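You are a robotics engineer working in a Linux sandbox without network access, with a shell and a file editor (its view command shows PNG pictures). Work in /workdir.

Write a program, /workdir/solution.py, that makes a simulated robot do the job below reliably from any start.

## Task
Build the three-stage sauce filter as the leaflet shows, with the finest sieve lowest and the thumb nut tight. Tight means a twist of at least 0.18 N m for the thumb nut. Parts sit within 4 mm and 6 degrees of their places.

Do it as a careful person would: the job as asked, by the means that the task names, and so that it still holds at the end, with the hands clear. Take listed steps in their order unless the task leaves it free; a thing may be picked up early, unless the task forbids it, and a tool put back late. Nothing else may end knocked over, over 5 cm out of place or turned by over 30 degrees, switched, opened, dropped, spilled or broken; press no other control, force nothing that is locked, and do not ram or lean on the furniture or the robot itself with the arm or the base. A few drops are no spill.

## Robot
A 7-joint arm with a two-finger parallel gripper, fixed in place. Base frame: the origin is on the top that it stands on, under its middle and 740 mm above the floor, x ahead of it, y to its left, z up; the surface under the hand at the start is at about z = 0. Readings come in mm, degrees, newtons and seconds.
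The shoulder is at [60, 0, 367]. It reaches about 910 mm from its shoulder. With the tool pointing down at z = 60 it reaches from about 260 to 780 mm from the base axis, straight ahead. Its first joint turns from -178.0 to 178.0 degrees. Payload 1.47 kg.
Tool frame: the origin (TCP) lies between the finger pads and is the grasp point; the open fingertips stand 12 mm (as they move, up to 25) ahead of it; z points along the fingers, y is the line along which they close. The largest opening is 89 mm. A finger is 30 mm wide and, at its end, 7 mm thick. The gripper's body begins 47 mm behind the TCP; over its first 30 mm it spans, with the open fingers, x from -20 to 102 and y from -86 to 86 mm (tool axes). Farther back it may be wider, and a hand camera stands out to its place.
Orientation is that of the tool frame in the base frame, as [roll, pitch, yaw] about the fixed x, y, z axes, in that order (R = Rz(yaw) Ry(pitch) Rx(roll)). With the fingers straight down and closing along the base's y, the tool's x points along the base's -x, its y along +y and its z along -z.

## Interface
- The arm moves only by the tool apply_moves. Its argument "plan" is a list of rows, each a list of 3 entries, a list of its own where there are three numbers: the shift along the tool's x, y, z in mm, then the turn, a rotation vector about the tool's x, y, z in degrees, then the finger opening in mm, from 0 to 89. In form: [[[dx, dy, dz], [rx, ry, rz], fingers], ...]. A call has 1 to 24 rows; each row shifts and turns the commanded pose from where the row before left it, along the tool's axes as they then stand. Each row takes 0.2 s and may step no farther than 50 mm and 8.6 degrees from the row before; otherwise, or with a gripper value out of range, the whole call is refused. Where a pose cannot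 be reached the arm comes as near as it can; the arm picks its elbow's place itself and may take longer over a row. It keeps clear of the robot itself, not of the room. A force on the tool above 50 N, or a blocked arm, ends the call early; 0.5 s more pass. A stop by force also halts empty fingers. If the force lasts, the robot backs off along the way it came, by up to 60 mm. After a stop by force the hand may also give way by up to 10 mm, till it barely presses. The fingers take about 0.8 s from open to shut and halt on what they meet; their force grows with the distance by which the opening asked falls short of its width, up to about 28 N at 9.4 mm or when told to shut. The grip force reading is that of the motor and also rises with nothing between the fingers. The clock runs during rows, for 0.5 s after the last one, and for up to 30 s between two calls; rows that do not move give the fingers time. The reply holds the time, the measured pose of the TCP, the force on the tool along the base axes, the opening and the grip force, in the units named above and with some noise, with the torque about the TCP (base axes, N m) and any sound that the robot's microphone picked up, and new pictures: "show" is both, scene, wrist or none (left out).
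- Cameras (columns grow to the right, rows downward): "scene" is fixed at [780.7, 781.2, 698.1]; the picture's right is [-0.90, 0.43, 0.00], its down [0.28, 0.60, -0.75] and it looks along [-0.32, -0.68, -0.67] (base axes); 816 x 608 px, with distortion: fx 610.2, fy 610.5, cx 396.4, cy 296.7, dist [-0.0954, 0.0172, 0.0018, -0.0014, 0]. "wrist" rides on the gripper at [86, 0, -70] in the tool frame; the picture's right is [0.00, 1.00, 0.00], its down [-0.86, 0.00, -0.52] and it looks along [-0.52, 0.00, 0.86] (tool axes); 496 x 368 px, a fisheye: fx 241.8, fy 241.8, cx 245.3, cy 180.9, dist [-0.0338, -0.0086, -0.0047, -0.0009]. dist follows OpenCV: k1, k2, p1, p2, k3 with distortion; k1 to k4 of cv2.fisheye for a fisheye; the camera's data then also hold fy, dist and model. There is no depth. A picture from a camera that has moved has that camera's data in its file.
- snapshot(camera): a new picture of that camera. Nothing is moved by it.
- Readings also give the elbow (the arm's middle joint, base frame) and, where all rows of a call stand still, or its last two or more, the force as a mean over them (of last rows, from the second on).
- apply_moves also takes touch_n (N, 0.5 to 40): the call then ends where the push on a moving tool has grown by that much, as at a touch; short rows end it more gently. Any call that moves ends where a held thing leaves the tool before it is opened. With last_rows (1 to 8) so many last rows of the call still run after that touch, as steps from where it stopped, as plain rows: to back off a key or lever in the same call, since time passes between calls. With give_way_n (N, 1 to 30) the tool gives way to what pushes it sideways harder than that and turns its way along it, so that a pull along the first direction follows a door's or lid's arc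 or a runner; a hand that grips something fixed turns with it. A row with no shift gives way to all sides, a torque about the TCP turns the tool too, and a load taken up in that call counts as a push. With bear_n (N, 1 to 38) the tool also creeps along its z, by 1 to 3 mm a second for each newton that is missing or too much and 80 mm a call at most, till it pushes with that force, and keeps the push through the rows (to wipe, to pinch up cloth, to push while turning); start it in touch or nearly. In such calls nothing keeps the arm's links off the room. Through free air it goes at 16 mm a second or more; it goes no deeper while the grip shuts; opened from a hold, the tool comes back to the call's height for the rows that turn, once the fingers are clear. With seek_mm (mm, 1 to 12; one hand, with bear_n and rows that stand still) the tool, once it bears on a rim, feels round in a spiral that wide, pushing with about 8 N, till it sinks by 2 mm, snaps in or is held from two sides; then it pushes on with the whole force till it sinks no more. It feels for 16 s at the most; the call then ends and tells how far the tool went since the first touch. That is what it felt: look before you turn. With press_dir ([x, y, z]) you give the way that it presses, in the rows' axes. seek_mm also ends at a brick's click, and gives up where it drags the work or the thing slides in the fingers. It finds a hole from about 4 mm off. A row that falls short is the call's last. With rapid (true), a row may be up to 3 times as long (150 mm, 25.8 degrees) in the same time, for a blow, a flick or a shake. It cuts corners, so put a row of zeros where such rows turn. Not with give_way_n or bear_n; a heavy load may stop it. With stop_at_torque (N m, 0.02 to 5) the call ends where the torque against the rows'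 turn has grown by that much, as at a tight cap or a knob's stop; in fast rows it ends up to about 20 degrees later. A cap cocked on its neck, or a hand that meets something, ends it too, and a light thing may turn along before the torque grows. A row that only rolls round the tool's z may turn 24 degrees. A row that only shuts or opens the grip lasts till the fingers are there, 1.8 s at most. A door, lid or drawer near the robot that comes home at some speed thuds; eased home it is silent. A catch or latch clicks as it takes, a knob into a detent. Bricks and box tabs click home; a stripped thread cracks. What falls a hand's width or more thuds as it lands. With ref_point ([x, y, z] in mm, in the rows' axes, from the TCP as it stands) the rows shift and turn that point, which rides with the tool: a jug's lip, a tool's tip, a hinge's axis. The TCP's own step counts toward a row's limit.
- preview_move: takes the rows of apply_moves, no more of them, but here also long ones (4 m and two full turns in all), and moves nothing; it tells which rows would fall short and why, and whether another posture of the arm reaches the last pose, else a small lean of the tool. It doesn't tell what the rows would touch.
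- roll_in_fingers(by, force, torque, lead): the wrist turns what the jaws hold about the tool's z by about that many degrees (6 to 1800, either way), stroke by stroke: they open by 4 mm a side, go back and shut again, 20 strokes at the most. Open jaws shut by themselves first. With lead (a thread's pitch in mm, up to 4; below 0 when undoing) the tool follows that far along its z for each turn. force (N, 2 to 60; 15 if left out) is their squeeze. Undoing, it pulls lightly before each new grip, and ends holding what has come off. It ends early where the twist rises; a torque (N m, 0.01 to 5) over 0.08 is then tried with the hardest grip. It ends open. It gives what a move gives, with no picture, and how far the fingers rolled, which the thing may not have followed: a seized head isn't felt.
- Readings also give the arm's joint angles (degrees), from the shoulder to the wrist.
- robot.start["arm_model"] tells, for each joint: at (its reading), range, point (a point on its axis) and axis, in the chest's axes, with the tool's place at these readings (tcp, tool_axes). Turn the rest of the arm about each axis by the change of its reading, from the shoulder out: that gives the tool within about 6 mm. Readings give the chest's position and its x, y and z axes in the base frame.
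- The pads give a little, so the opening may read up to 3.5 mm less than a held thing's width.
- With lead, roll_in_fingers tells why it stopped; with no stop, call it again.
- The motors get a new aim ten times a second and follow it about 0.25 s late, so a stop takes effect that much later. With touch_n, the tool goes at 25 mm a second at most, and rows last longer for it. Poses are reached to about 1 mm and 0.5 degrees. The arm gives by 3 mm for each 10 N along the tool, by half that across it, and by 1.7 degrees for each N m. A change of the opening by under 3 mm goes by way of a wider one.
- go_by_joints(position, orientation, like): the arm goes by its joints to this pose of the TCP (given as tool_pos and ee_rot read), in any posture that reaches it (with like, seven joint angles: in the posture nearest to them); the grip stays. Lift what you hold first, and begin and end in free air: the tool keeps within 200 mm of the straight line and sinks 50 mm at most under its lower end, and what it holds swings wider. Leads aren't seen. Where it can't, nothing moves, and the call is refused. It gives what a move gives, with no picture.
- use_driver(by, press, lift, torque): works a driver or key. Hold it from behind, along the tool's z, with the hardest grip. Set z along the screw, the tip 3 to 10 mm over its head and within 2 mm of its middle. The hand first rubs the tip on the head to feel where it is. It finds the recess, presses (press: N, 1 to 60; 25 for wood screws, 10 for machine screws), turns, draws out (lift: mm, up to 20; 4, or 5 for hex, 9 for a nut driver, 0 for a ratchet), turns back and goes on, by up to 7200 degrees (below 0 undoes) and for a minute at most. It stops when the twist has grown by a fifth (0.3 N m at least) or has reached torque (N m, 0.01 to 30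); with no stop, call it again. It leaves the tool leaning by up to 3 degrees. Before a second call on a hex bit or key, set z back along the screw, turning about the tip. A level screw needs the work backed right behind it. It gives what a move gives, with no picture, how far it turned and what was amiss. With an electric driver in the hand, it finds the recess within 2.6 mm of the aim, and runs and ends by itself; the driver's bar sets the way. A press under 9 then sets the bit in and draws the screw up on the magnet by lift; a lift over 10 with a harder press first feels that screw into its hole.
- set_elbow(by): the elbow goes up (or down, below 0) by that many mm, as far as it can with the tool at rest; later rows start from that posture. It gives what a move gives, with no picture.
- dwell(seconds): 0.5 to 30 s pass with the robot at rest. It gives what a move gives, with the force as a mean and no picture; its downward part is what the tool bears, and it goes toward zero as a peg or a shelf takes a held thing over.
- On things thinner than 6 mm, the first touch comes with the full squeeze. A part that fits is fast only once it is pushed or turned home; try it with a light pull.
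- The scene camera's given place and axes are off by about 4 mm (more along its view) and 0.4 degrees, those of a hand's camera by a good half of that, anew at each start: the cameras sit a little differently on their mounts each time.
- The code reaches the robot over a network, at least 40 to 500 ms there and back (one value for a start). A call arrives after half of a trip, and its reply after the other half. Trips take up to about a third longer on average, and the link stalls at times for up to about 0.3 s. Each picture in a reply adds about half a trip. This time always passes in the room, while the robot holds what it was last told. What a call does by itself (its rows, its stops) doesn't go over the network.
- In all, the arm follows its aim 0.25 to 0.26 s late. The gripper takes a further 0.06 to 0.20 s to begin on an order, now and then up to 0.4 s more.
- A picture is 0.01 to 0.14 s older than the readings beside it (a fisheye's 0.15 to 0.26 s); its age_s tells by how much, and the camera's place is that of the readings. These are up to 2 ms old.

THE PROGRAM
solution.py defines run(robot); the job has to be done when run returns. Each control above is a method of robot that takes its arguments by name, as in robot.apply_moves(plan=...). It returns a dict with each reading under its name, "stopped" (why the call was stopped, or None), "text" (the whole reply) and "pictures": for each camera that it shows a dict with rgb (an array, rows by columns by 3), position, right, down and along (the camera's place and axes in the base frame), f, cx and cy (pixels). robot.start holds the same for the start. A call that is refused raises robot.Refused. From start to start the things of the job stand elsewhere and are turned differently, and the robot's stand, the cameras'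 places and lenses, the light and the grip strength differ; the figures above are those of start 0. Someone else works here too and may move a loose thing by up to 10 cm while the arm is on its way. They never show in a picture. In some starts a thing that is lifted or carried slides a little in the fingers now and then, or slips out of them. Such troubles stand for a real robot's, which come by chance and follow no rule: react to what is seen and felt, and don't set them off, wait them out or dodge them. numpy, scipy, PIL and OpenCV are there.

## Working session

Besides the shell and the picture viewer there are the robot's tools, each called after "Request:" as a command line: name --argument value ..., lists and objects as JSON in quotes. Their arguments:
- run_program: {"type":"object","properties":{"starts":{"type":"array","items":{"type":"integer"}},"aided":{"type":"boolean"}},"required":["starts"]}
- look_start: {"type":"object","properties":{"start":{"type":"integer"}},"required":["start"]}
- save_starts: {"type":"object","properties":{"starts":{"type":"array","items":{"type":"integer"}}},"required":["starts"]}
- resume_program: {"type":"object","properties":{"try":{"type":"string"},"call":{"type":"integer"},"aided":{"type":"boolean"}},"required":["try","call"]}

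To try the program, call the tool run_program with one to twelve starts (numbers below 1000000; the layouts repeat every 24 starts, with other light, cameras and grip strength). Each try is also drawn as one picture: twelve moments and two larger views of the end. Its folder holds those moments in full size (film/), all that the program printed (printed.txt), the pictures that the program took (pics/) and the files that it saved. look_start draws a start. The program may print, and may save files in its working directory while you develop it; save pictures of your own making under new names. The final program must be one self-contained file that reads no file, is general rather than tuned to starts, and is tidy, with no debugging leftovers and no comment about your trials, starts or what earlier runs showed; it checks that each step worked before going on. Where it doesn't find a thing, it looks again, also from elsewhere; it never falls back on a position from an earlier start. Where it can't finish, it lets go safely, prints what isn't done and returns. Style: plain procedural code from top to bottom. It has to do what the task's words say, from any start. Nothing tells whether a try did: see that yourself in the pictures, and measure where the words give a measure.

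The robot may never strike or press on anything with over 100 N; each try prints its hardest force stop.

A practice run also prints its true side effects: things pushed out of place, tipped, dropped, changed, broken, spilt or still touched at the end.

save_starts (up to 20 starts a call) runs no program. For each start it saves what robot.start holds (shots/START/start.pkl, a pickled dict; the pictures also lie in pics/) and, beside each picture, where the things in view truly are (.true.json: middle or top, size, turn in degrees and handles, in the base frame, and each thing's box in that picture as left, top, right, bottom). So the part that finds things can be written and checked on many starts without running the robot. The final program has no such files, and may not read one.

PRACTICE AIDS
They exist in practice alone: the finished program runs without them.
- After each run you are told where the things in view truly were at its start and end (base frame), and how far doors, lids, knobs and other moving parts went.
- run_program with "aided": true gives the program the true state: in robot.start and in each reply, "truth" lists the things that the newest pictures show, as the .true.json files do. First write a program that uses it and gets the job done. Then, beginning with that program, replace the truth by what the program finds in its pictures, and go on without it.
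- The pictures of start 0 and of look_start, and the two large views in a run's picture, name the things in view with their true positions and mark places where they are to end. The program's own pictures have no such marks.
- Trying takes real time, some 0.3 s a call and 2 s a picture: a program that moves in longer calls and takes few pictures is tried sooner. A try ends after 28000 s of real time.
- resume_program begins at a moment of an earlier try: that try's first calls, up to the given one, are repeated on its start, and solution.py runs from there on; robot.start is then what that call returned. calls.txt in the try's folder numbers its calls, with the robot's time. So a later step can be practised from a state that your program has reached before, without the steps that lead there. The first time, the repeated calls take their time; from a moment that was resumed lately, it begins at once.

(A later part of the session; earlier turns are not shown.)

Request:
run_program --starts '[153,154,155,156,157,158,159,160,161,162,163,164]' --aided true

```text
start 153: the program ran to its end; ended at 1064 s after 306 calls; force stops 0; side effects: none; picture: runs/020_start153/film.png
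truly, at the start (base frame, mm): sieve stand middle [506.0, 157.0, 65.0], turned -140.0 degrees; catch jar middle [679.0, 439.0, 42.0], turned -135.0 degrees; long sleeve middle [615.0, 375.0, 51.0], turned -135.0 degrees; ring arm middle [785.0, 331.0, 23.0], turned 47.0 degrees; steel funnel middle [654.0, 190.0, 26.0], turned 134.0 degrees; fine blue sieve middle [205.0, -38.0, 23.0], turned -138.0 degrees; medium yellow sieve middle [390.0, 73.0, 23.0], turned 177.0 degrees; coarse red sieve middle [255.0, 31.0, 23.0], turned -40.0 degrees; feed cup middle [369.0, -119.0, 27.0], turned -34.0 degrees; splash plate middle [340.0, -23.0, 26.0], turned -159.0 degrees; feed cup lid middle [448.0, -15.0, 24.0], turned -26.0 degrees; thumb nut middle [588.0, 236.0, 22.0], turned -46.0 degrees
truly, at the end (base frame, mm): sieve stand middle [507.0, 156.0, 65.0], turned -141.0 degrees; catch jar middle [487.0, 181.0, 45.0], turned -126.0 degrees; long sleeve middle [541.0, 116.0, 54.0], turned -156.0 degrees; ring arm middle [507.0, 156.0, 108.0], turned -141.0 degrees; steel funnel middle [490.0, 180.0, 95.0], turned 65.0 degrees; fine blue sieve middle [489.0, 179.0, 126.0], turned -114.0 degrees; medium yellow sieve middle [490.0, 179.0, 144.0], turned -174.0 degrees; coarse red sieve middle [490.0, 179.0, 162.0], turned 107.0 degrees; feed cup middle [490.0, 178.0, 189.0], turned 33.0 degrees; feed cup lid middle [490.0, 178.0, 217.0], turned -130.0 degrees; thumb nut middle [540.0, 116.0, 132.0], turned 7.0 degrees; filter leaflet middle [694.0, -3.0, 133.0], turned -132.0 degrees; funnel board middle [650.0, 333.0, 23.0], turned -135.0 degrees; sieve board middle [311.0, -17.0, 5.0], turned -138.0 degrees
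cpu 413.9 fitted 11 REFUSED go_by_joints it found no way there; nothing moved|The funnel slipped out of the fingers.|The lid slipped out of the fingers.|The plate slipped out of the fingers.|The red slipped out of the fingers.|The filter is built and the thumb nut is tight.

start 154: the program ran to its end; ended at 1200 s after 343 calls; force stops 0; side effects: none; picture: runs/020_start154/film.png
truly, at the start (base frame, mm): sieve stand middle [483.0, -147.0, 65.0], turned -45.0 degrees; catch jar middle [199.0, 70.0, 42.0], turned -47.0 degrees; long sleeve middle [428.0, -107.0, 24.0], turned 41.0 degrees; ring arm middle [300.0, 149.0, 23.0], turned 40.0 degrees; steel funnel middle [378.0, 63.0, 36.0], turned -42.0 degrees; fine blue sieve middle [670.0, -430.0, 23.0], turned -45.0 degrees; medium yellow sieve middle [539.0, -299.0, 23.0], turned -45.0 degrees; coarse red sieve middle [604.0, -364.0, 23.0], turned -45.0 degrees; feed cup middle [785.0, -310.0, 28.0], turned 1.0 degrees; splash plate middle [698.0, -261.0, 26.0], turned 83.0 degrees; feed cup lid middle [628.0, -168.0, 21.0], turned 20.0 degrees; thumb nut middle [466.0, -27.0, 15.0], turned -135.0 degrees; filter leaflet middle [700.0, 28.0, 133.0], turned -44.0 degrees; sieve board middle [643.0, -325.0, 5.0], turned -45.0 degrees; funnel board middle [304.0, 37.0, 23.0], turned -47.0 degrees
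truly, at the end (base frame, mm): sieve stand middle [483.0, -147.0, 65.0], turned -45.0 degrees; catch jar middle [461.0, -168.0, 45.0], turned 12.0 degrees; long sleeve middle [519.0, -109.0, 54.0], turned -89.0 degrees; ring arm middle [483.0, -146.0, 108.0], turned -45.0 degrees; steel funnel middle [461.0, -167.0, 95.0], turned -88.0 degrees; fine blue sieve middle [461.0, -168.0, 126.0], turned -32.0 degrees; medium yellow sieve middle [461.0, -168.0, 144.0], turned -36.0 degrees; coarse red sieve middle [461.0, -168.0, 162.0], turned -46.0 degrees; feed cup middle [460.0, -167.0, 189.0], turned -33.0 degrees; feed cup lid middle [460.0, -167.0, 217.0], turned 24.0 degrees; thumb nut middle [520.0, -110.0, 132.0], turned -43.0 degrees; filter leaflet middle [700.0, 28.0, 133.0], turned -44.0 degrees; funnel board middle [304.0, 37.0, 23.0], turned -47.0 degrees; sieve board middle [643.0, -325.0, 5.0], turned -45.0 degrees
cpu 522.7 fitted 11 REFUSED go_by_joints it found no way there; nothing moved|The cup slipped out of the fingers.|The plate slipped out of the fingers.|REFUSED go_by_joints it found no way there; nothing moved|The jar slipped out of the fingers.|The lid slipped out of the fingers.|The filter is built and the thumb nut is tight.

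start 155: the program ran to its end; ended at 1216 s after 342 calls; force stops 0; side effects: none; picture: runs/020_start155/film.png
truly, at the start (base frame, mm): sieve stand middle [490.0, 225.0, 65.0], turned -135.0 degrees; catch jar middle [679.0, 509.0, 42.0], turned -135.0 degrees; long sleeve middle [524.0, 244.0, 26.0], turned 151.0 degrees; ring arm middle [712.0, 404.0, 23.0], turned 135.0 degrees; steel funnel middle [551.0, 382.0, 38.0], turned -135.0 degrees; fine blue sieve middle [223.0, 52.0, 23.0], turned -136.0 degrees; medium yellow sieve middle [257.0, 206.0, 13.0], turned -86.0 degrees; coarse red sieve middle [290.0, 117.0, 23.0], turned -136.0 degrees; feed cup middle [328.0, -22.0, 32.0], turned 7.0 degrees; splash plate middle [427.0, 46.0, 26.0], turned -174.0 degrees; feed cup lid middle [388.0, 150.0, 24.0], turned -77.0 degrees; thumb nut middle [631.0, 232.0, 12.0], turned 48.0 degrees; funnel board middle [650.0, 403.0, 23.0], turned -135.0 degrees; sieve board middle [328.0, 77.0, 5.0], turned -136.0 degrees; filter leaflet middle [659.0, 11.0, 133.0], turned -131.0 degrees
truly, at the end (base frame, mm): sieve stand middle [489.0, 224.0, 65.0], turned -136.0 degrees; catch jar middle [467.0, 246.0, 45.0], turned -151.0 degrees; long sleeve middle [526.0, 186.0, 54.0], turned -136.0 degrees; ring arm middle [490.0, 223.0, 108.0], turned -136.0 degrees; steel funnel middle [468.0, 245.0, 95.0], turned 39.0 degrees; fine blue sieve middle [468.0, 246.0, 126.0], turned -152.0 degrees; medium yellow sieve middle [468.0, 246.0, 144.0], turned -86.0 degrees; coarse red sieve middle [469.0, 246.0, 162.0], turned -136.0 degrees; feed cup middle [469.0, 246.0, 189.0], turned -74.0 degrees; feed cup lid middle [470.0, 247.0, 217.0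], turned -68.0 degrees; thumb nut middle [526.0, 186.0, 132.0], turned 35.0 degrees; filter leaflet middle [659.0, 11.0, 133.0], turned -131.0 degrees; sieve board middle [328.0, 77.0, 5.0], turned -136.0 degrees; funnel board middle [650.0, 403.0, 23.0], turned -135.0 degrees
cpu 513.7 fitted 11 The plate slipped out of the fingers.|REFUSED go_by_joints it found no way there; nothing moved|The lid slipped out of the fingers.|The funnel slipped out of the fingers.|The cup slipped out of the fingers.|The plate slipped out of the fingers.|The filter is built and the thumb nut is tight.

start 156: the program ran to its end; ended at 898 s after 268 calls; force stops 0; side effects: none; picture: runs/020_start156/film.png
truly, at the start (base frame, mm): sieve stand middle [510.0, 142.0, 65.0], turned -119.0 degrees; catch jar middle [679.0, 439.0, 42.0], turned -135.0 degrees; long sleeve middle [615.0, 375.0, 51.0], turned -135.0 degrees; ring arm middle [712.0, 333.0, 23.0], turned 135.0 degrees; steel funnel middle [551.0, 311.0, 38.0], turned -135.0 degrees; fine blue sieve middle [205.0, -37.0, 23.0], turned -141.0 degrees; medium yellow sieve middle [349.0, 81.0, 23.0], turned -141.0 degrees; coarse red sieve middle [286.0, 0.0, 23.0], turned -42.0 degrees; feed cup middle [273.0, -154.0, 32.0], turned 122.0 degrees; splash plate middle [318.0, -81.0, 26.0], turned 71.0 degrees; feed cup lid middle [420.0, -28.0, 24.0], turned -136.0 degrees; thumb nut middle [701.0, 223.0, 12.0], turned 37.0 degrees; filter leaflet middle [666.0, -36.0, 133.0], turned -132.0 degrees; sieve board middle [312.0, -20.0, 5.0], turned -141.0 degrees
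truly, at the end (base frame, mm): sieve stand middle [510.0, 142.0, 65.0], turned -119.0 degrees; catch jar middle [484.0, 157.0, 45.0], turned -166.0 degrees; long sleeve middle [556.0, 115.0, 54.0], turned -116.0 degrees; ring arm middle [511.0, 142.0, 108.0], turned -120.0 degrees; steel funnel middle [484.0, 158.0, 95.0], turned -142.0 degrees; fine blue sieve middle [484.0, 158.0, 126.0], turned -110.0 degrees; medium yellow sieve middle [484.0, 158.0, 144.0], turned -124.0 degrees; coarse red sieve middle [485.0, 158.0, 162.0], turned -21.0 degrees; feed cup middle [485.0, 158.0, 189.0], turned 168.0 degrees; feed cup lid middle [485.0, 157.0, 217.0], turned -58.0 degrees; thumb nut middle [556.0, 116.0, 132.0], turned -65.0 degrees; filter leaflet middle [666.0, -36.0, 133.0], turned -132.0 degrees; funnel board middle [650.0, 332.0, 23.0], turned -135.0 degrees; sieve board middle [312.0, -20.0, 5.0], turned -141.0 degrees
cpu 347.5 fitted 11 The funnel slipped out of the fingers.|The sleeve slipped out of the fingers.|The arm slipped out of the fingers.|The plate slipped out of the fingers.|The funnel slipped out of the fingers.|The filter is built and the thumb nut is tight.

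start 157: the program ran to its end; ended at 1440 s after 343 calls; force stops 0; side effects: none; picture: runs/020_start157/film.png
truly, at the start (base frame, mm): sieve stand middle [499.0, -132.0, 65.0], turned 137.0 degrees; catch jar middle [201.0, 56.0, 42.0], turned -42.0 degrees; long sleeve middle [409.0, -131.0, 24.0], turned -132.0 degrees; ring arm middle [271.0, 191.0, 23.0], turned -166.0 degrees; steel funnel middle [336.0, -64.0, 38.0], turned -42.0 degrees; fine blue sieve middle [706.0, -257.0, 23.0], turned -40.0 degrees; medium yellow sieve middle [539.0, -299.0, 23.0], turned -45.0 degrees; coarse red sieve middle [720.0, -361.0, 23.0], turned -37.0 degrees; feed cup middle [807.0, -294.0, 22.0], turned 167.0 degrees; splash plate middle [493.0, -374.0, 16.0], turned 49.0 degrees; feed cup lid middle [624.0, -187.0, 24.0], turned 66.0 degrees; thumb nut middle [423.0, 45.0, 22.0], turned 65.0 degrees; sieve board middle [643.0, -325.0, 5.0], turned -45.0 degrees
truly, at the end (base frame, mm): sieve stand middle [496.0, -138.0, 65.0], turned 136.0 degrees; catch jar middle [518.0, -115.0, 45.0], turned -86.0 degrees; long sleeve middle [460.0, -175.0, 54.0], turned 148.0 degrees; ring arm middle [496.0, -138.0, 108.0], turned 136.0 degrees; steel funnel middle [518.0, -116.0, 95.0], turned 9.0 degrees; fine blue sieve middle [518.0, -115.0, 126.0], turned -25.0 degrees; medium yellow sieve middle [517.0, -115.0, 144.0], turned -16.0 degrees; coarse red sieve middle [518.0, -114.0, 162.0], turned 12.0 degrees; feed cup middle [518.0, -114.0, 189.0], turned -94.0 degrees; feed cup lid middle [518.0, -113.0, 217.0], turned -144.0 degrees; thumb nut middle [460.0, -175.0, 132.0], turned 63.0 degrees; filter leaflet middle [697.0, 30.0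, 133.0], turned -40.0 degrees; sieve board middle [643.0, -325.0, 5.0], turned -45.0 degrees; funnel board middle [308.0, 34.0, 23.0], turned -42.0 degrees
cpu 1029.5 fitted 11 REFUSED go_by_joints it found no way there; nothing moved|The funnel slipped out of the fingers.|The lid slipped out of the fingers.|The plate slipped out of the fingers.|The red slipped out of the fingers.|REFUSED go_by_joints it found no way there; nothing moved|REFUSED go_by_joints it found no way there; nothing moved|The filter is built and the thumb nut is tight.

start 158: the program ran to its end; ended at 935 s after 283 calls; force stops 0; side effects: none; picture: runs/020_start158/film.png
truly, at the start (base frame, mm): sieve stand middle [502.0, 131.0, 65.0], turned -124.0 degrees; catch jar middle [716.0, 237.0, 38.0], turned 5.0 degrees; long sleeve middle [615.0, 375.0, 51.0], turned -135.0 degrees; ring arm middle [799.0, 299.0, 20.0], turned 59.0 degrees; steel funnel middle [551.0, 311.0, 38.0], turned -135.0 degrees; fine blue sieve middle [252.0, -86.0, 23.0], turned -29.0 degrees; medium yellow sieve middle [457.0, -12.0, 19.0], turned -152.0 degrees; coarse red sieve middle [272.0, 32.0, 23.0], turned -135.0 degrees; feed cup middle [364.0, -134.0, 22.0], turned -150.0 degrees; splash plate middle [371.0, 50.0, 26.0], turned 62.0 degrees; feed cup lid middle [246.0, 129.0, 14.0], turned 18.0 degrees; thumb nut middle [607.0, 199.0, 22.0], turned -37.0 degrees
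truly, at the end (base frame, mm): sieve stand middle [501.0, 120.0, 65.0], turned -131.0 degrees; catch jar middle [478.0, 140.0, 45.0], turned 9.0 degrees; long sleeve middle [541.0, 87.0, 54.0], turned -161.0 degrees; ring arm middle [502.0, 120.0, 108.0], turned -131.0 degrees; steel funnel middle [479.0, 140.0, 95.0], turned -163.0 degrees; fine blue sieve middle [479.0, 140.0, 126.0], turned 6.0 degrees; medium yellow sieve middle [479.0, 141.0, 144.0], turned -158.0 degrees; coarse red sieve middle [479.0, 141.0, 162.0], turned -141.0 degrees; feed cup middle [479.0, 141.0, 189.0], turned -114.0 degrees; splash plate middle [480.0, 142.0, 191.0], turned 123.0 degrees; feed cup lid middle [514.0, 331.0, 29.0], turned 59.0 degrees; thumb nut middle [541.0, 86.0, 132.0], turned -62.0 degrees; filter leaflet middle [706.0, -4.0, 133.0], turned -133.0 degrees; sieve board middle [311.0, -7.0, 5.0], turned -135.0 degrees; funnel board middle [650.0, 333.0, 23.0], turned -135.0 degrees
cpu 374.2 fitted 11 The funnel slipped out of the fingers.|REFUSED go_by_joints it found no way there; nothing moved|The lid slipped out of the fingers.|The plate slipped out of the fingers.|The red slipped out of the fingers.|The lid slipped out of the fingers.|The filter is built and the thumb nut is tight.

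start 159: the program ran to its end; ended at 965 s after 296 calls; force stops 0; side effects: none; picture: runs/020_start159/film.png
truly, at the start (base frame, mm): sieve stand middle [501.0, 171.0, 65.0], turned -135.0 degrees; catch jar middle [679.0, 439.0, 42.0], turned -135.0 degrees; long sleeve middle [698.0, 206.0, 41.0], turned -175.0 degrees; ring arm middle [712.0, 333.0, 23.0], turned 135.0 degrees; steel funnel middle [551.0, 311.0, 38.0], turned -135.0 degrees; fine blue sieve middle [206.0, -34.0, 23.0], turned -135.0 degrees; medium yellow sieve middle [338.0, 98.0, 23.0], turned -135.0 degrees; coarse red sieve middle [267.0, 42.0, 23.0], turned -148.0 degrees; feed cup middle [337.0, -145.0, 27.0], turned -113.0 degrees; splash plate middle [369.0, -37.0, 26.0], turned -170.0 degrees; feed cup lid middle [466.0, 3.0, 21.0], turned -36.0 degrees; thumb nut middle [757.0, 256.0, 12.0], turned 147.0 degrees; sieve board middle [311.0, -7.0, 5.0], turned -135.0 degrees
truly, at the end (base frame, mm): sieve stand middle [501.0, 171.0, 65.0], turned -135.0 degrees; catch jar middle [479.0, 192.0, 45.0], turned -135.0 degrees; long sleeve middle [539.0, 134.0, 54.0], turned -175.0 degrees; ring arm middle [502.0, 170.0, 108.0], turned -135.0 degrees; steel funnel middle [481.0, 192.0, 95.0], turned 72.0 degrees; fine blue sieve middle [481.0, 193.0, 126.0], turned -105.0 degrees; medium yellow sieve middle [481.0, 193.0, 144.0], turned -120.0 degrees; coarse red sieve middle [482.0, 193.0, 162.0], turned 112.0 degrees; feed cup middle [482.0, 193.0, 189.0], turned -75.0 degrees; feed cup lid middle [483.0, 193.0, 217.0], turned -48.0 degrees; thumb nut middle [538.0, 134.0, 132.0], turned -173.0 degrees; filter leaflet middle [657.0, -30.0,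 133.0], turned -137.0 degrees; funnel board middle [650.0, 333.0, 23.0], turned -135.0 degrees; sieve board middle [311.0, -7.0, 5.0], turned -135.0 degrees
cpu 351.0 fitted 11 REFUSED go_by_joints it found no way there; nothing moved|The funnel slipped out of the fingers.|The lid slipped out of the fingers.|The plate slipped out of the fingers.|The red slipped out of the fingers.|The filter is built and the thumb nut is tight.

start 160: the program ran to its end; ended at 1579 s after 287 calls; force stops 0; side effects: sieve funnel on the floor; picture: runs/020_start160/film.png
truly, at the start (base frame, mm): sieve stand middle [404.0, 70.0, 65.0], turned -136.0 degrees; catch jar middle [602.0, 368.0, 42.0], turned -134.0 degrees; long sleeve middle [481.0, 89.0, 24.0], turned 134.0 degrees; ring arm middle [724.0, 257.0, 20.0], turned 165.0 degrees; steel funnel middle [476.0, 239.0, 38.0], turned -134.0 degrees; fine blue sieve middle [316.0, -203.0, 13.0], turned -137.0 degrees; medium yellow sieve middle [267.0, 27.0, 23.0], turned -135.0 degrees; coarse red sieve middle [191.0, -41.0, 23.0], turned -107.0 degrees; feed cup middle [201.0, -201.0, 32.0], turned 133.0 degrees; splash plate middle [260.0, -144.0, 26.0], turned 155.0 degrees; feed cup lid middle [347.0, -66.0, 24.0], turned -59.0 degrees; thumb nut middle [566.0, 90.0, 12.0], turned 147.0 degrees; funnel board middle [575.0, 262.0, 23.0], turned -134.0 degrees
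truly, at the end (base frame, mm): sieve stand middle [404.0, 70.0, 65.0], turned -136.0 degrees; catch jar middle [602.0, 368.0, 42.0], turned -134.0 degrees; long sleeve middle [481.0, 89.0, 24.0], turned 134.0 degrees; ring arm middle [724.0, 257.0, 20.0], turned 165.0 degrees; fine blue sieve middle [316.0, -203.0, 13.0], turned -137.0 degrees; medium yellow sieve middle [267.0, 27.0, 23.0], turned -135.0 degrees; coarse red sieve middle [324.0, 249.0, 13.0], turned 82.0 degrees; feed cup middle [201.0, -201.0, 32.0], turned 133.0 degrees; splash plate middle [359.0, 380.0, 16.0], turned -90.0 degrees; feed cup lid middle [298.0, 107.0, 14.0], turned 26.0 degrees; thumb nut middle [566.0, 90.0, 12.0], turned 147.0 degrees; sieve board middle [240.0, -78.0, 5.0], turned -135.0 degrees; filter leaflet middle [597.0, -97.0, 133.0], turned -134.0 degrees; funnel board middle [575.0, 262.0, 23.0], turned -134.0 degrees
cpu 1463.0 fitted 0 REFUSED go_by_joints it found no way there; nothing moved|The funnel slipped out of the fingers.|The lid slipped out of the fingers.|REFUSED go_by_joints it found no way there; nothing moved|The plate slipped out of the fingers.|The red slipped out of the fingers.|Not done: the funnel could not be taken. Still to fit: jar, sleeve, arm, nut, funnel, blue, yellow, red, cup, plate, lid.

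start 161: the program ran to its end; ended at 953 s after 289 calls; force stops 0; side effects: none; picture: runs/020_start161/film.png
truly, at the start (base frame, mm): sieve stand middle [476.0, -130.0, 65.0], turned -42.0 degrees; catch jar middle [198.0, 42.0, 42.0], turned -45.0 degrees; long sleeve middle [373.0, 32.0, 51.0], turned 90.0 degrees; ring arm middle [325.0, 134.0, 23.0], turned -165.0 degrees; steel funnel middle [325.0, -85.0, 38.0], turned -45.0 degrees; fine blue sieve middle [670.0, -430.0, 23.0], turned -45.0 degrees; medium yellow sieve middle [530.0, -255.0, 23.0], turned -29.0 degrees; coarse red sieve middle [570.0, -396.0, 21.0], turned -6.0 degrees; feed cup middle [788.0, -308.0, 27.0], turned 69.0 degrees; splash plate middle [680.0, -286.0, 26.0], turned -60.0 degrees; feed cup lid middle [633.0, -164.0, 20.0], turned -126.0 degrees; thumb nut middle [439.0, -8.0, 22.0], turned 84.0 degrees; filter leaflet middle [640.0, 77.0, 133.0], turned -43.0 degrees; funnel board middle [304.0, 14.0, 23.0], turned -45.0 degrees
truly, at the end (base frame, mm): sieve stand middle [476.0, -127.0, 65.0], turned -43.0 degrees; catch jar middle [456.0, -149.0, 45.0], turned -103.0 degrees; long sleeve middle [511.0, -88.0, 54.0], turned -91.0 degrees; ring arm middle [476.0, -126.0, 108.0], turned -44.0 degrees; steel funnel middle [455.0, -148.0, 95.0], turned -44.0 degrees; fine blue sieve middle [454.0, -148.0, 126.0], turned -43.0 degrees; medium yellow sieve middle [455.0, -148.0, 144.0], turned -28.0 degrees; coarse red sieve middle [455.0, -148.0, 162.0], turned -51.0 degrees; feed cup middle [455.0, -149.0, 189.0], turned 161.0 degrees; feed cup lid middle [455.0, -150.0, 217.0], turned -126.0 degrees; thumb nut middle [512.0, -89.0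, 132.0], turned -169.0 degrees; filter leaflet middle [640.0, 77.0, 133.0], turned -43.0 degrees; funnel board middle [304.0, 14.0, 23.0], turned -45.0 degrees; sieve board middle [643.0, -325.0, 5.0], turned -45.0 degrees
cpu 314.4 fitted 11 The nut slipped out of the fingers.|The cup slipped out of the fingers.|REFUSED go_by_joints it found no way there; nothing moved|The plate slipped out of the fingers.|The sleeve slipped out of the fingers.|REFUSED go_by_joints it found no way there; nothing moved|The arm slipped out of the fingers.|The filter is built and the thumb nut is tight.

start 162: the program ran to its end; ended at 1175 s after 327 calls; force stops 0; side effects: none; picture: runs/020_start162/film.png
truly, at the start (base frame, mm): sieve stand middle [454.0, 125.0, 65.0], turned -139.0 degrees; catch jar middle [665.0, 392.0, 42.0], turned -137.0 degrees; long sleeve middle [567.0, 84.0, 41.0], turned -43.0 degrees; ring arm middle [762.0, 295.0, 23.0], turned -32.0 degrees; steel funnel middle [533.0, 269.0, 38.0], turned -137.0 degrees; fine blue sieve middle [171.0, -69.0, 23.0], turned -135.0 degrees; medium yellow sieve middle [356.0, 43.0, 23.0], turned -85.0 degrees; coarse red sieve middle [259.0, -10.0, 23.0], turned 153.0 degrees; feed cup middle [233.0, -218.0, 28.0], turned 114.0 degrees; splash plate middle [284.0, -116.0, 26.0], turned -70.0 degrees; feed cup lid middle [400.0, -47.0, 24.0], turned -114.0 degrees; thumb nut middle [597.0, 132.0, 22.0], turned -30.0 degrees; sieve board middle [276.0, -42.0, 5.0], turned -135.0 degrees; filter leaflet middle [655.0, -87.0, 133.0], turned -134.0 degrees
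truly, at the end (base frame, mm): sieve stand middle [454.0, 121.0, 65.0], turned -142.0 degrees; catch jar middle [435.0, 146.0, 45.0], turned -129.0 degrees; long sleeve middle [486.0, 81.0, 54.0], turned -64.0 degrees; ring arm middle [454.0, 121.0, 108.0], turned -142.0 degrees; steel funnel middle [436.0, 144.0, 95.0], turned 98.0 degrees; fine blue sieve middle [436.0, 144.0, 126.0], turned -127.0 degrees; medium yellow sieve middle [436.0, 145.0, 144.0], turned -48.0 degrees; coarse red sieve middle [436.0, 146.0, 162.0], turned 3.0 degrees; feed cup middle [436.0, 146.0, 189.0], turned 170.0 degrees; feed cup lid middle [435.0, 146.0, 217.0], turned -132.0 degrees; thumb nut middle [486.0, 80.0, 132.0], turned 150.0 degrees; filter leaflet middle [655.0, -87.0, 133.0], turned -134.0 degrees; funnel board middle [633.0, 287.0, 23.0], turned -137.0 degrees; sieve board middle [276.0, -42.0, 5.0], turned -135.0 degrees
cpu 693.2 fitted 11 The cup slipped out of the fingers.|The lid slipped out of the fingers.|REFUSED go_by_joints it found no way there; nothing moved|The funnel slipped out of the fingers.|The red slipped out of the fingers.|The filter is built and the thumb nut is tight.

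start 163: the program ran to its end; ended at 883 s after 174 calls; force stops 0; side effects: none; picture: runs/020_start163/film.png
truly, at the start (base frame, mm): sieve stand middle [463.0, 92.0, 65.0], turned -136.0 degrees; catch jar middle [643.0, 403.0, 42.0], turned -135.0 degrees; long sleeve middle [635.0, 197.0, 51.0], turned -134.0 degrees; ring arm middle [677.0, 298.0, 23.0], turned 135.0 degrees; steel funnel middle [732.0, 221.0, 26.0], turned -23.0 degrees; fine blue sieve middle [173.0, -81.0, 23.0], turned -140.0 degrees; medium yellow sieve middle [278.0, 57.0, 23.0], turned -80.0 degrees; coarse red sieve middle [285.0, -67.0, 23.0], turned 177.0 degrees; feed cup middle [234.0, -154.0, 32.0], turned -140.0 degrees; splash plate middle [282.0, -225.0, 16.0], turned 97.0 degrees; feed cup lid middle [376.0, -34.0, 24.0], turned -140.0 degrees; thumb nut middle [561.0, 134.0, 15.0], turned 56.0 degrees; sieve board middle [279.0, -63.0, 5.0], turned -140.0 degrees; filter leaflet middle [628.0, -95.0, 133.0], turned -131.0 degrees
truly, at the end (base frame, mm): sieve stand middle [463.0, 92.0, 65.0], turned -136.0 degrees; catch jar middle [164.0, 8.0, 27.0], turned 31.0 degrees; long sleeve middle [635.0, 197.0, 51.0], turned -134.0 degrees; ring arm middle [677.0, 298.0, 23.0], turned 135.0 degrees; steel funnel middle [406.0, 237.0, 20.0], turned -125.0 degrees; fine blue sieve middle [173.0, -81.0, 23.0], turned -140.0 degrees; medium yellow sieve middle [271.0, 261.0, 13.0], turned 68.0 degrees; coarse red sieve middle [285.0, -67.0, 23.0], turned 177.0 degrees; feed cup middle [234.0, -154.0, 32.0], turned -140.0 degrees; splash plate middle [299.0, -339.0, 16.0], turned 30.0 degrees; feed cup lid middle [376.0, -34.0, 24.0], turned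 -140.0 degrees; thumb nut middle [285.0, 147.0, 17.0], turned -99.0 degrees; sieve board middle [279.0, -63.0, 5.0], turned -140.0 degrees
cpu 1022.8 fitted 0 The yellow slipped out of the fingers.|The funnel slipped out of the fingers.|The plate slipped out of the fingers.|The jar slipped out of the fingers.|Not done: the jar could not be taken. Still to fit: jar, sleeve, arm, nut, funnel, blue, yellow, red, cup, plate, lid.

start 164: the program ran to its end; ended at 1046 s after 317 calls; force stops 0; side effects: none; picture: runs/020_start164/film.png
truly, at the start (base frame, mm): sieve stand middle [478.0, 221.0, 65.0], turned -139.0 degrees; catch jar middle [679.0, 509.0, 42.0], turned -135.0 degrees; long sleeve middle [615.0, 446.0, 51.0], turned -135.0 degrees; ring arm middle [788.0, 362.0, 18.0], turned 143.0 degrees; steel funnel middle [605.0, 282.0, 36.0], turned -167.0 degrees; fine blue sieve middle [192.0, 15.0, 23.0], turned -135.0 degrees; medium yellow sieve middle [324.0, 146.0, 23.0], turned -135.0 degrees; coarse red sieve middle [228.0, 117.0, 21.0], turned -73.0 degrees; feed cup middle [259.0, -53.0, 32.0], turned -135.0 degrees; splash plate middle [302.0, -133.0, 16.0], turned 83.0 degrees; feed cup lid middle [334.0, 11.0, 24.0], turned 117.0 degrees; thumb nut middle [501.0, 80.0, 12.0], turned 45.0 degrees; filter leaflet middle [693.0, 34.0, 133.0], turned -137.0 degrees; sieve board middle [297.0, 41.0, 5.0], turned -135.0 degrees
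truly, at the end (base frame, mm): sieve stand middle [478.0, 219.0, 65.0], turned -139.0 degrees; catch jar middle [458.0, 242.0, 45.0], turned -80.0 degrees; long sleeve middle [512.0, 179.0, 54.0], turned -138.0 degrees; ring arm middle [478.0, 218.0, 108.0], turned -139.0 degrees; steel funnel middle [458.0, 242.0, 95.0], turned -142.0 degrees; fine blue sieve middle [459.0, 242.0, 126.0], turned 123.0 degrees; medium yellow sieve middle [459.0, 242.0, 144.0], turned -125.0 degrees; coarse red sieve middle [458.0, 242.0, 162.0], turned -75.0 degrees; feed cup middle [458.0, 242.0, 189.0], turned 24.0 degrees; feed cup lid middle [458.0, 242.0, 217.0], turned 157.0 degrees; thumb nut middle [512.0, 179.0, 132.0], turned -1.0 degrees; filter leaflet middle [693.0, 34.0, 133.0], turned -137.0 degrees; funnel board middle [650.0, 403.0, 23.0], turned -135.0 degrees; sieve board middle [297.0, 41.0, 5.0], turned -135.0 degrees
cpu 479.1 fitted 11 REFUSED go_by_joints it found no way there; nothing moved|The blue slipped out of the fingers.|The plate slipped out of the fingers.|The cup slipped out of the fingers.|The jar slipped out of the fingers.|The filter is built and the thumb nut is tight.
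```

```bash
cd /workdir && ls && wc -l src/*.py && cat src/j_work.py
```

```text
__pycache__
c.sh
dev.py
ed.py
final.py
geo1.py
geo2.py
geo3.py
geo4.py
geo5.py
kin_test.py
mk.sh
mkfinal.py
my
o.sh
o1.txt
o2.txt
par.sh
pics
runs
rv.py
rv2.py
shots
solution.py
src
src_bak1
src_bak2
src_bak3
src_bak4
src_bak5
start0
t1.py
t10.py
t11.py
t12.py
t13.py
t14.py
t15.py
t16.py
t17.py
t18.py
t19.py
t2.py
t20.py
t21.py
t22.py
t23.py
t24.py
t25.py
t26.py
t27.py
t28.py
t29.py
t3.py
t30.py
t31.py
t32.py
t33.py
t34.py
t35.py
t36.py
t37.py
t38.py
t39.py
t4.py
t40.py
t41.py
t42.py
t43.py
t44.py
t44b.py
t45.py
t46.py
t47.py
t48.py
t49.py
t5.py
t50.py
t51.py
t52.py
t53.py
t54.py
t55.py
t56.py
t6.py
t7.py
t8.py
t9.py
u.sh
    64 src/a_geom.py
    75 src/b_kin.py
   100 src/c_shapes.py
   187 src/d_view.py
   163 src/e_parts.py
   373 src/f_find.py
   338 src/g_plan.py
    93 src/h_move.py
   182 src/i_survey.py
   393 src/j_work.py
    24 src/x_hand.py
    53 src/x_show.py
    71 src/x_t.py
    26 src/y_test.py
    35 src/z_log.py
  2177 total


# ---------------------------------------------------------------- taking a part

def distance(name, a, b):
    """How far apart two poses of a part are: at its grip (mm) and in its axis (degrees)."""
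    point, k = GRIP[name][1] * UP, 0 if name == "arm" else 2
    return np.linalg.norm(carry(a, point) - carry(b, point)), angle(a[:3, k], b[:3, k])


def aligned(name, T, like):
    """A round part's pose, turned about its own axis till it is nearest to another."""
    return T if name == "arm" else frame(swing(like[:3, 2], T[:3, 2]) @ like[:3, :3], T[:3, 3])


def draw_back(robot, rise):
    slide(robot, shifted(hand["aim"], rise * way_in(hand["aim"])))


def let_go(robot, rise=70):
    """Opens the fingers and draws the hand back."""
    name, hand["part"] = hand["part"], None
    set_fingers(robot, gape(name, hand["grip"]))
    draw_back(robot, rise)


def pick(robot, name, plan, banned):
    """Takes a part as planned, if it is where the plan has it, and lifts it. Grips that fail are banned."""
    _, planned, grip, joints = plan
    world[name] = planned
    if not travel(robot, joints):
        banned.append(planned @ grip)
        draw_back(robot, 50)
        return False
    hand["opening"] = width(name, grip) + 20.0
    views = look(robot, show="both")
    if not track(name, views[:1], 35) and not track(name, views, 35):
        misses.append(carry(planned, centre(name)))
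        hunt(robot, name)
        return False
    watch(views, name)
    apart, turned = distance(name, planned, world[name])
    pose = aligned(name, world[name], planned)
    T, opening = pose @ grip, approach(name, pose, grip)[1]
    if apart > 25 or turned > 8 or opening is None:
        return False
    close = look(robot, shifted(T, 40 * way_in(T)))
    q, pose = refit(name, world[name], close)
    say("close", name, q, pose)
    if q < SEEN - 0.1 or distance(name, pose, world[name])[0] > 8:
        world[name] = pose if q > SEEN else world[name]
        banned.append(T)
        draw_back(robot, 50)
        return False
    pose = world[name] = aligned(name, refit(name, pose, close + views[:1])[1], planned)
    T, hand["opening"] = pose @ grip, float(opening)
    above = shifted(T, 35 * way_in(T))
    follow(robot, line(hand["aim"], above, 5) + line(above, T, 4), touch_n=4)
    if np.linalg.norm((T - tool())[:3, 3]) > 3:
        say("blocked", name, 0, inverse(T) @ tool())
        banned.append(T)
        draw_back(robot, 70)
        return False
    set_fingers(robot, 0)
    held = inverse(tool()) @ pose
    held[1, 3] -= carry(held, carry(grip, 15 * UP) * UP)[1]
    hand["part"], hand["grip"] = name, inverse(held)
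    say("shut", name, hand["reply"]["opening"], held)
    if abs(hand["reply"]["opening"] - width(name, grip) + 0.5) > 3:
        banned.append(T)
        misses.append(carry(pose, centre(name)))
        let_go(robot, HOVER)
        hunt(robot, name)
        return False
    misses.clear()
    off, clear = shifted(T, 10 * UP), shifted(T, max(HOVER, JOINT[name][3] + 10) * UP)
    follow(robot, line(hand["aim"], off, 5) + line(off, clear, 20))
    return True


def take(robot, name, to_fit):
    """Gets a part into the fingers. If it can't be fitted as it is held, gives the tilt to put it down with."""
    banned = []
    for _ in range(12):
        if name not in world and not hunt(robot, name):
            raise Stuck(f"the {name} was not found")
        plan, tilt = choose_pick(name, to_fit, joints_now(), banned)
        say("plan" if tilt is None else f"aside{tilt}", name, plan[0], plan[1])
        if np.isinf(plan[0]):
            banned.clear()
            hunt(robot, name)
        elif pick(robot, name, plan, banned):
            return tilt
    raise Stuck(f"the {name} could not be taken")


def measure_grip(view):
    """Finds how the part sits in the fingers; it may have slid down in them or, after a knock, have tilted."""
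    name, held = hand["part"], inverse(hand["grip"])
    views = [dict(nearby(view), T=inverse(view["tool"]) @ view["T"])]
    down = -view["tool"][2, :3] * [1, 0, 1]
    sideways = 0.3 if name == "nut" else 0.8
    guesses = [(0, 0, [sideways, 0.5, 0.3, 0.2, 0.2, 0.3], 0.05)]
    guesses += [(slid, 0, [sideways / 2, 0.5, 1, 0.2, 0.2, 0.3], 0) for slid in (3, 5.5, 8, 11, 14)]
    if name != "nut":
        guesses += [(slid, tilt, [2, 0.5, 2, 0.2, 5, 0.3], -0.14) for slid in (0, 6) for tilt in (-20, -7, 7, 20)]
    best = (0, 0, held)
    for slid, tilt, slack, bonus in guesses:
        if best[0] < 0.8 + bonus:
            guess = moved(held, np.r_[slid * down, 0, tilt, 0], fingertip(width(name, hand["grip"])) * UP)
            T = fit(FORM[name], guess, views, slack, (4, 2.5, 1.5, 1.0, 0.7))
            q = edge_share(name, T, views)
            aside = np.linalg.norm(np.cross(carry(T, centre(name)) - carry(held, centre(name)), down))
            best = max(best, (q + bonus - 0.025 * min(aside, 3), q, T), key=lambda one: one[0])
    say("grip", name, best[1], inverse(held) @ best[2])
    if best[1] > SEEN - 0.1:
        hand["grip"] = inverse(best[2])
    world[name] = view["tool"] @ inverse(hand["grip"])


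def over(goal, turned, height):
    """The tool's pose that has the held part at a height over its goal."""
    return shifted(frame(turned, goal[:3, 3]) @ hand["grip"], height * UP)


def put_aside(robot, name, tilt):
    """Puts the held part down on a free spot, with a tilt."""
    tried = []
    for _ in range(4):
        tried.append(free_spot(name, tried))
        _, goal, joints = best_rest(name, hand["grip"], tried[-1], tilt, joints_now())
        if joints is not None and travel(robot, joints):
            measure_grip(look(robot)[0])
            slide(robot, over(goal, goal[:3, :3], 14))
            if slide(robot, over(goal, goal[:3, :3], -14), 1.5, touch_n=2):
                slide(robot, over(goal, goal[:3, :3], 40))
                continue
            say("put", name, 0, world[name])
            let_go(robot)
            if tilt or name == "funnel":
                fallen.add(name)
                hunt(robot, name)
            return
    raise Stuck(f"there is nowhere to put the {name}")


# ---------------------------------------------------------------- fitting a part

HOME = 2.8
STACK = ORDER[ORDER.index("funnel"):]


def locate(name, T, views):
    """Fits a level thing of known height to the views, from a pose that may be some millimetres off."""
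    views = screened(name, T, views)
    guesses = [T, sweep(name, T, views, 21, 3)[1]]
    poses = [fit(FORM[name], guess, views, [3, 3, 0.01, 0.01, 0.01, 3], (4, 2.5, 1.5, 1.0, 0.7)) for guess in guesses]
    return max(((quality(name, T, views), T) for T in poses), key=lambda one: one[0])


def measure_mate(name, views):
    """Finds the part's mate anew; tells whether it shows."""
    mate = JOINT[name][0]
    q, T = locate(mate, world[mate], views)
    say("mate", mate, q, T)
    if q > 0.2:
        move_filter(T @ inverse(world[mate]))
    return q > 0.2


def still_to_go(name):
    return world[name][2, 3] - JOINT[name][2]


def lower(robot, name, top):
    """Takes the tool to a pose and then down till the held part meets something; tells whether it did."""
    way = still_to_go(name) + top[2, 3] - hand["aim"][2, 3] + 12
    poses = line(hand["aim"], top, 2.5) + line(top, shifted(top, -way * UP), 1.5 if way < 27 else 3)
    touched = not follow(robot, poses, touch_n=3)
    say("pushed", name, still_to_go(name), inverse(seat(name)) @ world[name])
    return touched


def feel_in(robot, name):
    """Feels for the way in where the held part bears on a rim, and lowers it on."""
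    for _ in range(3):
        before = still_to_go(name)
        if before > HOME:
            press(robot, 8, [hand["aim"]] * 2, seek_mm=4)
            say("sought", name, still_to_go(name), inverse(seat(name)) @ world[name])
        if not HOME < still_to_go(name) < before - 1.5:
            return
        lower(robot, name, hand["aim"])


def centre_on_ring(robot, name):
    """Eases the held part, within its play, toward the ring's axis, so that the stack grows straight."""
    off = (seat("funnel") - world[name])[:3, 3] * [1, 1, 0]
    if np.linalg.norm(off) > 0.6:
        slide(robot, shifted(hand["aim"], unit(off) * min(np.linalg.norm(off), 1.5)), 0.8)
        say("eased", name, np.linalg.norm(off), inverse(seat("funnel")) @ world[name])


def catch_thread(robot, again):
    """Turns the nut on the stud, on a later attempt after feeling for it; tells by a light pull whether it has caught."""
    if again:
        press(robot, 5, [hand["aim"]] * 2, seek_mm=3)
    say("sought", "nut", still_to_go("nut"), inverse(seat("nut")) @ world["nut"])
    turned = moved(hand["aim"], np.r_[0, 0, 0, 0, 0, -min(138, 165 - joints_now()[6])], world["nut"][:3, 3])
    press(robot, 3, line(hand["aim"], turned, 30))
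    seated = hand["aim"]
    follow(robot, [shifted(seated, 3.5 * UP)] * 4)
    pull = -hand["reply"].get("mean force", hand["reply"]["contact_force"])[2]
    say("pull", "nut", pull, inverse(seat("nut")) @ world["nut"])
    slide(robot, shifted(seated, UP))
    return pull > 1.5


def tighten(robot):
    """Screws the nut down; tells whether the twist rose as it should."""
    hand["part"] = None
    set_fingers(robot, gape("nut", hand["grip"]))
    R = swing(tool()[:3, 2], -UP) @ tool()[:3, :3]
    axis = frame(R, world["nut"][:3, 3] + (GRIP["nut"][1] + fingertip(GRIP["nut"][0])) * UP)
    slide(robot, axis @ inverse(tool()) @ hand["aim"])
    tight = False
    for _ in range(5):
        reply = robot.roll_in_fingers(by=1800, force=15, torque=0.26, lead=1.25)
        take_note(reply, pose_of(reply))
        say("rolled", "nut", reply["fingers rolled"], tool())
        tight = "torque asked" in (reply["stopped"] or "")
        if tight:
            break
    hand["opening"] = reply["opening"]
    draw_back(robot, 70)
    return tight


def push_home(robot, name, turned, views, again):
    """Lowers the held part into its mate; tells whether it got all the way, or for the nut onto the thread."""
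    depth = JOINT[name][3]
    views = look(robot, over(seat(name), seat(name)[:3, :3] if name == "arm" else turned, depth + 8)) + views
    measure_grip(views[0])
    measure_mate(name, views)
    top = over(seat(name), seat(name)[:3, :3] if name == "arm" else turned, depth + 3)
    if not lower(robot, name, top @ inverse(tool()) @ hand["aim"]):
        return False
    if name == "nut":
        return still_to_go(name) > 3 and catch_thread(robot, again)
    if again or name not in STACK:
        feel_in(robot, name)
    home = still_to_go(name) <= HOME
    if home and name in STACK:
        centre_on_ring(robot, name)
    return home


def fit_part(robot, name):
    """Takes the held part to its place and fits it, still holding it; tells whether that worked."""
    rise, stand_checked, again = JOINT[name][3] + 25, False, False
    for _ in range(4):
        near = np.r_[joints_now()[:6], -70] if name == "nut" else joints_now()
        _, T, joints = best_place(name, hand["grip"], seat(name), rise, near)
        if joints is None or not travel(robot, joints):
            return False
        views = look(robot)
        measure_grip(views[0])
        if not measure_mate(name, views) and not stand_checked:
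            find_stand_again(robot)
            stand_checked = True
        elif push_home(robot, name, T[:3, :3], views, again):
            return True
        else:
            slide(robot, shifted(hand["aim"], (rise - still_to_go(name)) * UP), 10)
            again = True
    return False


def sits(name, views):
    """Whether the views show a part level in its place; if so, notes just where."""
    q, level = locate(name, seat(name), views)
    hidden = screened(name, level, views)
    free = fit(FORM[name], level, hidden, [3, 3, 3, 3, 3, 3], (4, 2.5, 1.5, 1.0, 0.7))
    say("level", name, q, inverse(seat(name)) @ level)
    say("free", name, quality(name, free, hidden), inverse(seat(name)) @ free)
    askew = abs(free[2, 3] - level[2, 3]) > 4 or angle(free[:3, 2], UP) > 5
    if name == "plate":
        if q < 0.1:
            return False
    elif q < SEEN + 0.02 - 0.06 * len(views) or askew and quality(name, free, hidden) > q + 0.06:
        return False
    world[name] = level
    measured = (name == "plate" or JOINT[name][0] not in STACK) and measure_mate(name, views)
    return distance(name, level, seat(name))[0] < (4 if measured and name in ("jar", "plate") else 12)


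def perched(name, views):
    """The likeliest pose for a part that has come to rest askew on its mate."""
    views, pivot = screened(name, seat(name), views), carry(seat(name), centre(name))
    guesses = [moved(seat(name), np.r_[0, 0, 4, tilt * heading(a)], pivot) for tilt in (10, 20, 32) for a in range(0, 360, 45)]
    guesses += [shifted(seat(name), z * UP) for z in range(0, JOINT[name][3] + 4, 4)]
    tries = sorted((sweep(name, T, views, 9, 3) for T in guesses), key=lambda one: -one[0])
    poses = [settle(name, T, views, (4, 2.5, 1.5, 1.0, 0.7)) for _, T in tries[:5]]
    return max(poses, key=lambda T: quality(name, T, views))


def in_place(robot, name):
    """Looks where a part has got to after it left the fingers; tells whether it sits in its place."""
    hand["opening"] = 89.0
    views, left_at = look(robot), world[name]
    if JOINT[name][0] in ["stand"] + fitted and np.linalg.norm((left_at - seat(name))[:2, 3]) < 60:
        if sits(name, views):
            return True
        rise_to(robot, 300)
        views += view_from_above(robot, seat(name)[:3, 3], turn(UP, 70) @ tool()[:3, 0], 300)
        if sits(name, views):
            return True
        fallen.add(name)
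        world[name] = perched(name, views)
        if track(name, views, 35):
            return False
    hunt(robot, name)
    return False


# ---------------------------------------------------------------- the job

def slipped(robot, name):
    print(f"The {name} slipped out of the fingers.")
    fallen.add(name)
    rise_to(robot, max(200, tool()[2, 3] + 60))


def clear_away(robot, name):
    """Moves a part to a free spot, where that can be done."""
    for _ in range(3):
        if name not in world or np.isinf(choose_pick(name, False, joints_now(), [])[0][0]):
            return
        try:
            return put_aside(robot, name, take(robot, name, False))
        except Slipped:
            slipped(robot, name)
            in_place(robot, name)


def build(robot, name):
    """Gets one part into its place."""
    for _ in range(9):
        try:
            tilt = take(robot, name, True)
            if tilt is not None or not fit_part(robot, name):
                put_aside(robot, name, tilt or 0)
                continue
            if name == "nut":
                done = tighten(robot)
            else:
                let_go(robot)
                done = True
        except Slipped:
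            slipped(robot, name)
            done = name != "nut"
        if in_place(robot, name) and done:
            return fitted.append(name)
    raise Stuck(f"the {name} could not be fitted")


def set_down(robot):
    """Lowers what the hand holds till it rests on something, and lets go."""
    try:
        slide(robot, shifted(hand["aim"], -hand["aim"][2, 3] * UP), 4, touch_n=3)
        let_go(robot)
    except Slipped:
        pass


def run(robot):
    for knowledge in (world, table, cameras, fallen, misses, fitted):
        knowledge.clear()
    hand.update(opening=89.0, part=None)
    learn_arm(robot.start)
    take_note(robot.start, pose_of(robot.start))
    try:
        survey(robot)
        for name in awkward_parts(joints_now()):
            clear_away(robot, name)
        for name in ORDER:
            build(robot, name)
        print("The filter is built and the thumb nut is tight.")
    except Exception as trouble:
        print(f"Not done: {trouble}. Still to fit: {', '.join(name for name in ORDER if name not in fitted)}.")
        if hand["part"]:
            set_down(robot)
    rise_to(robot, 340)
```

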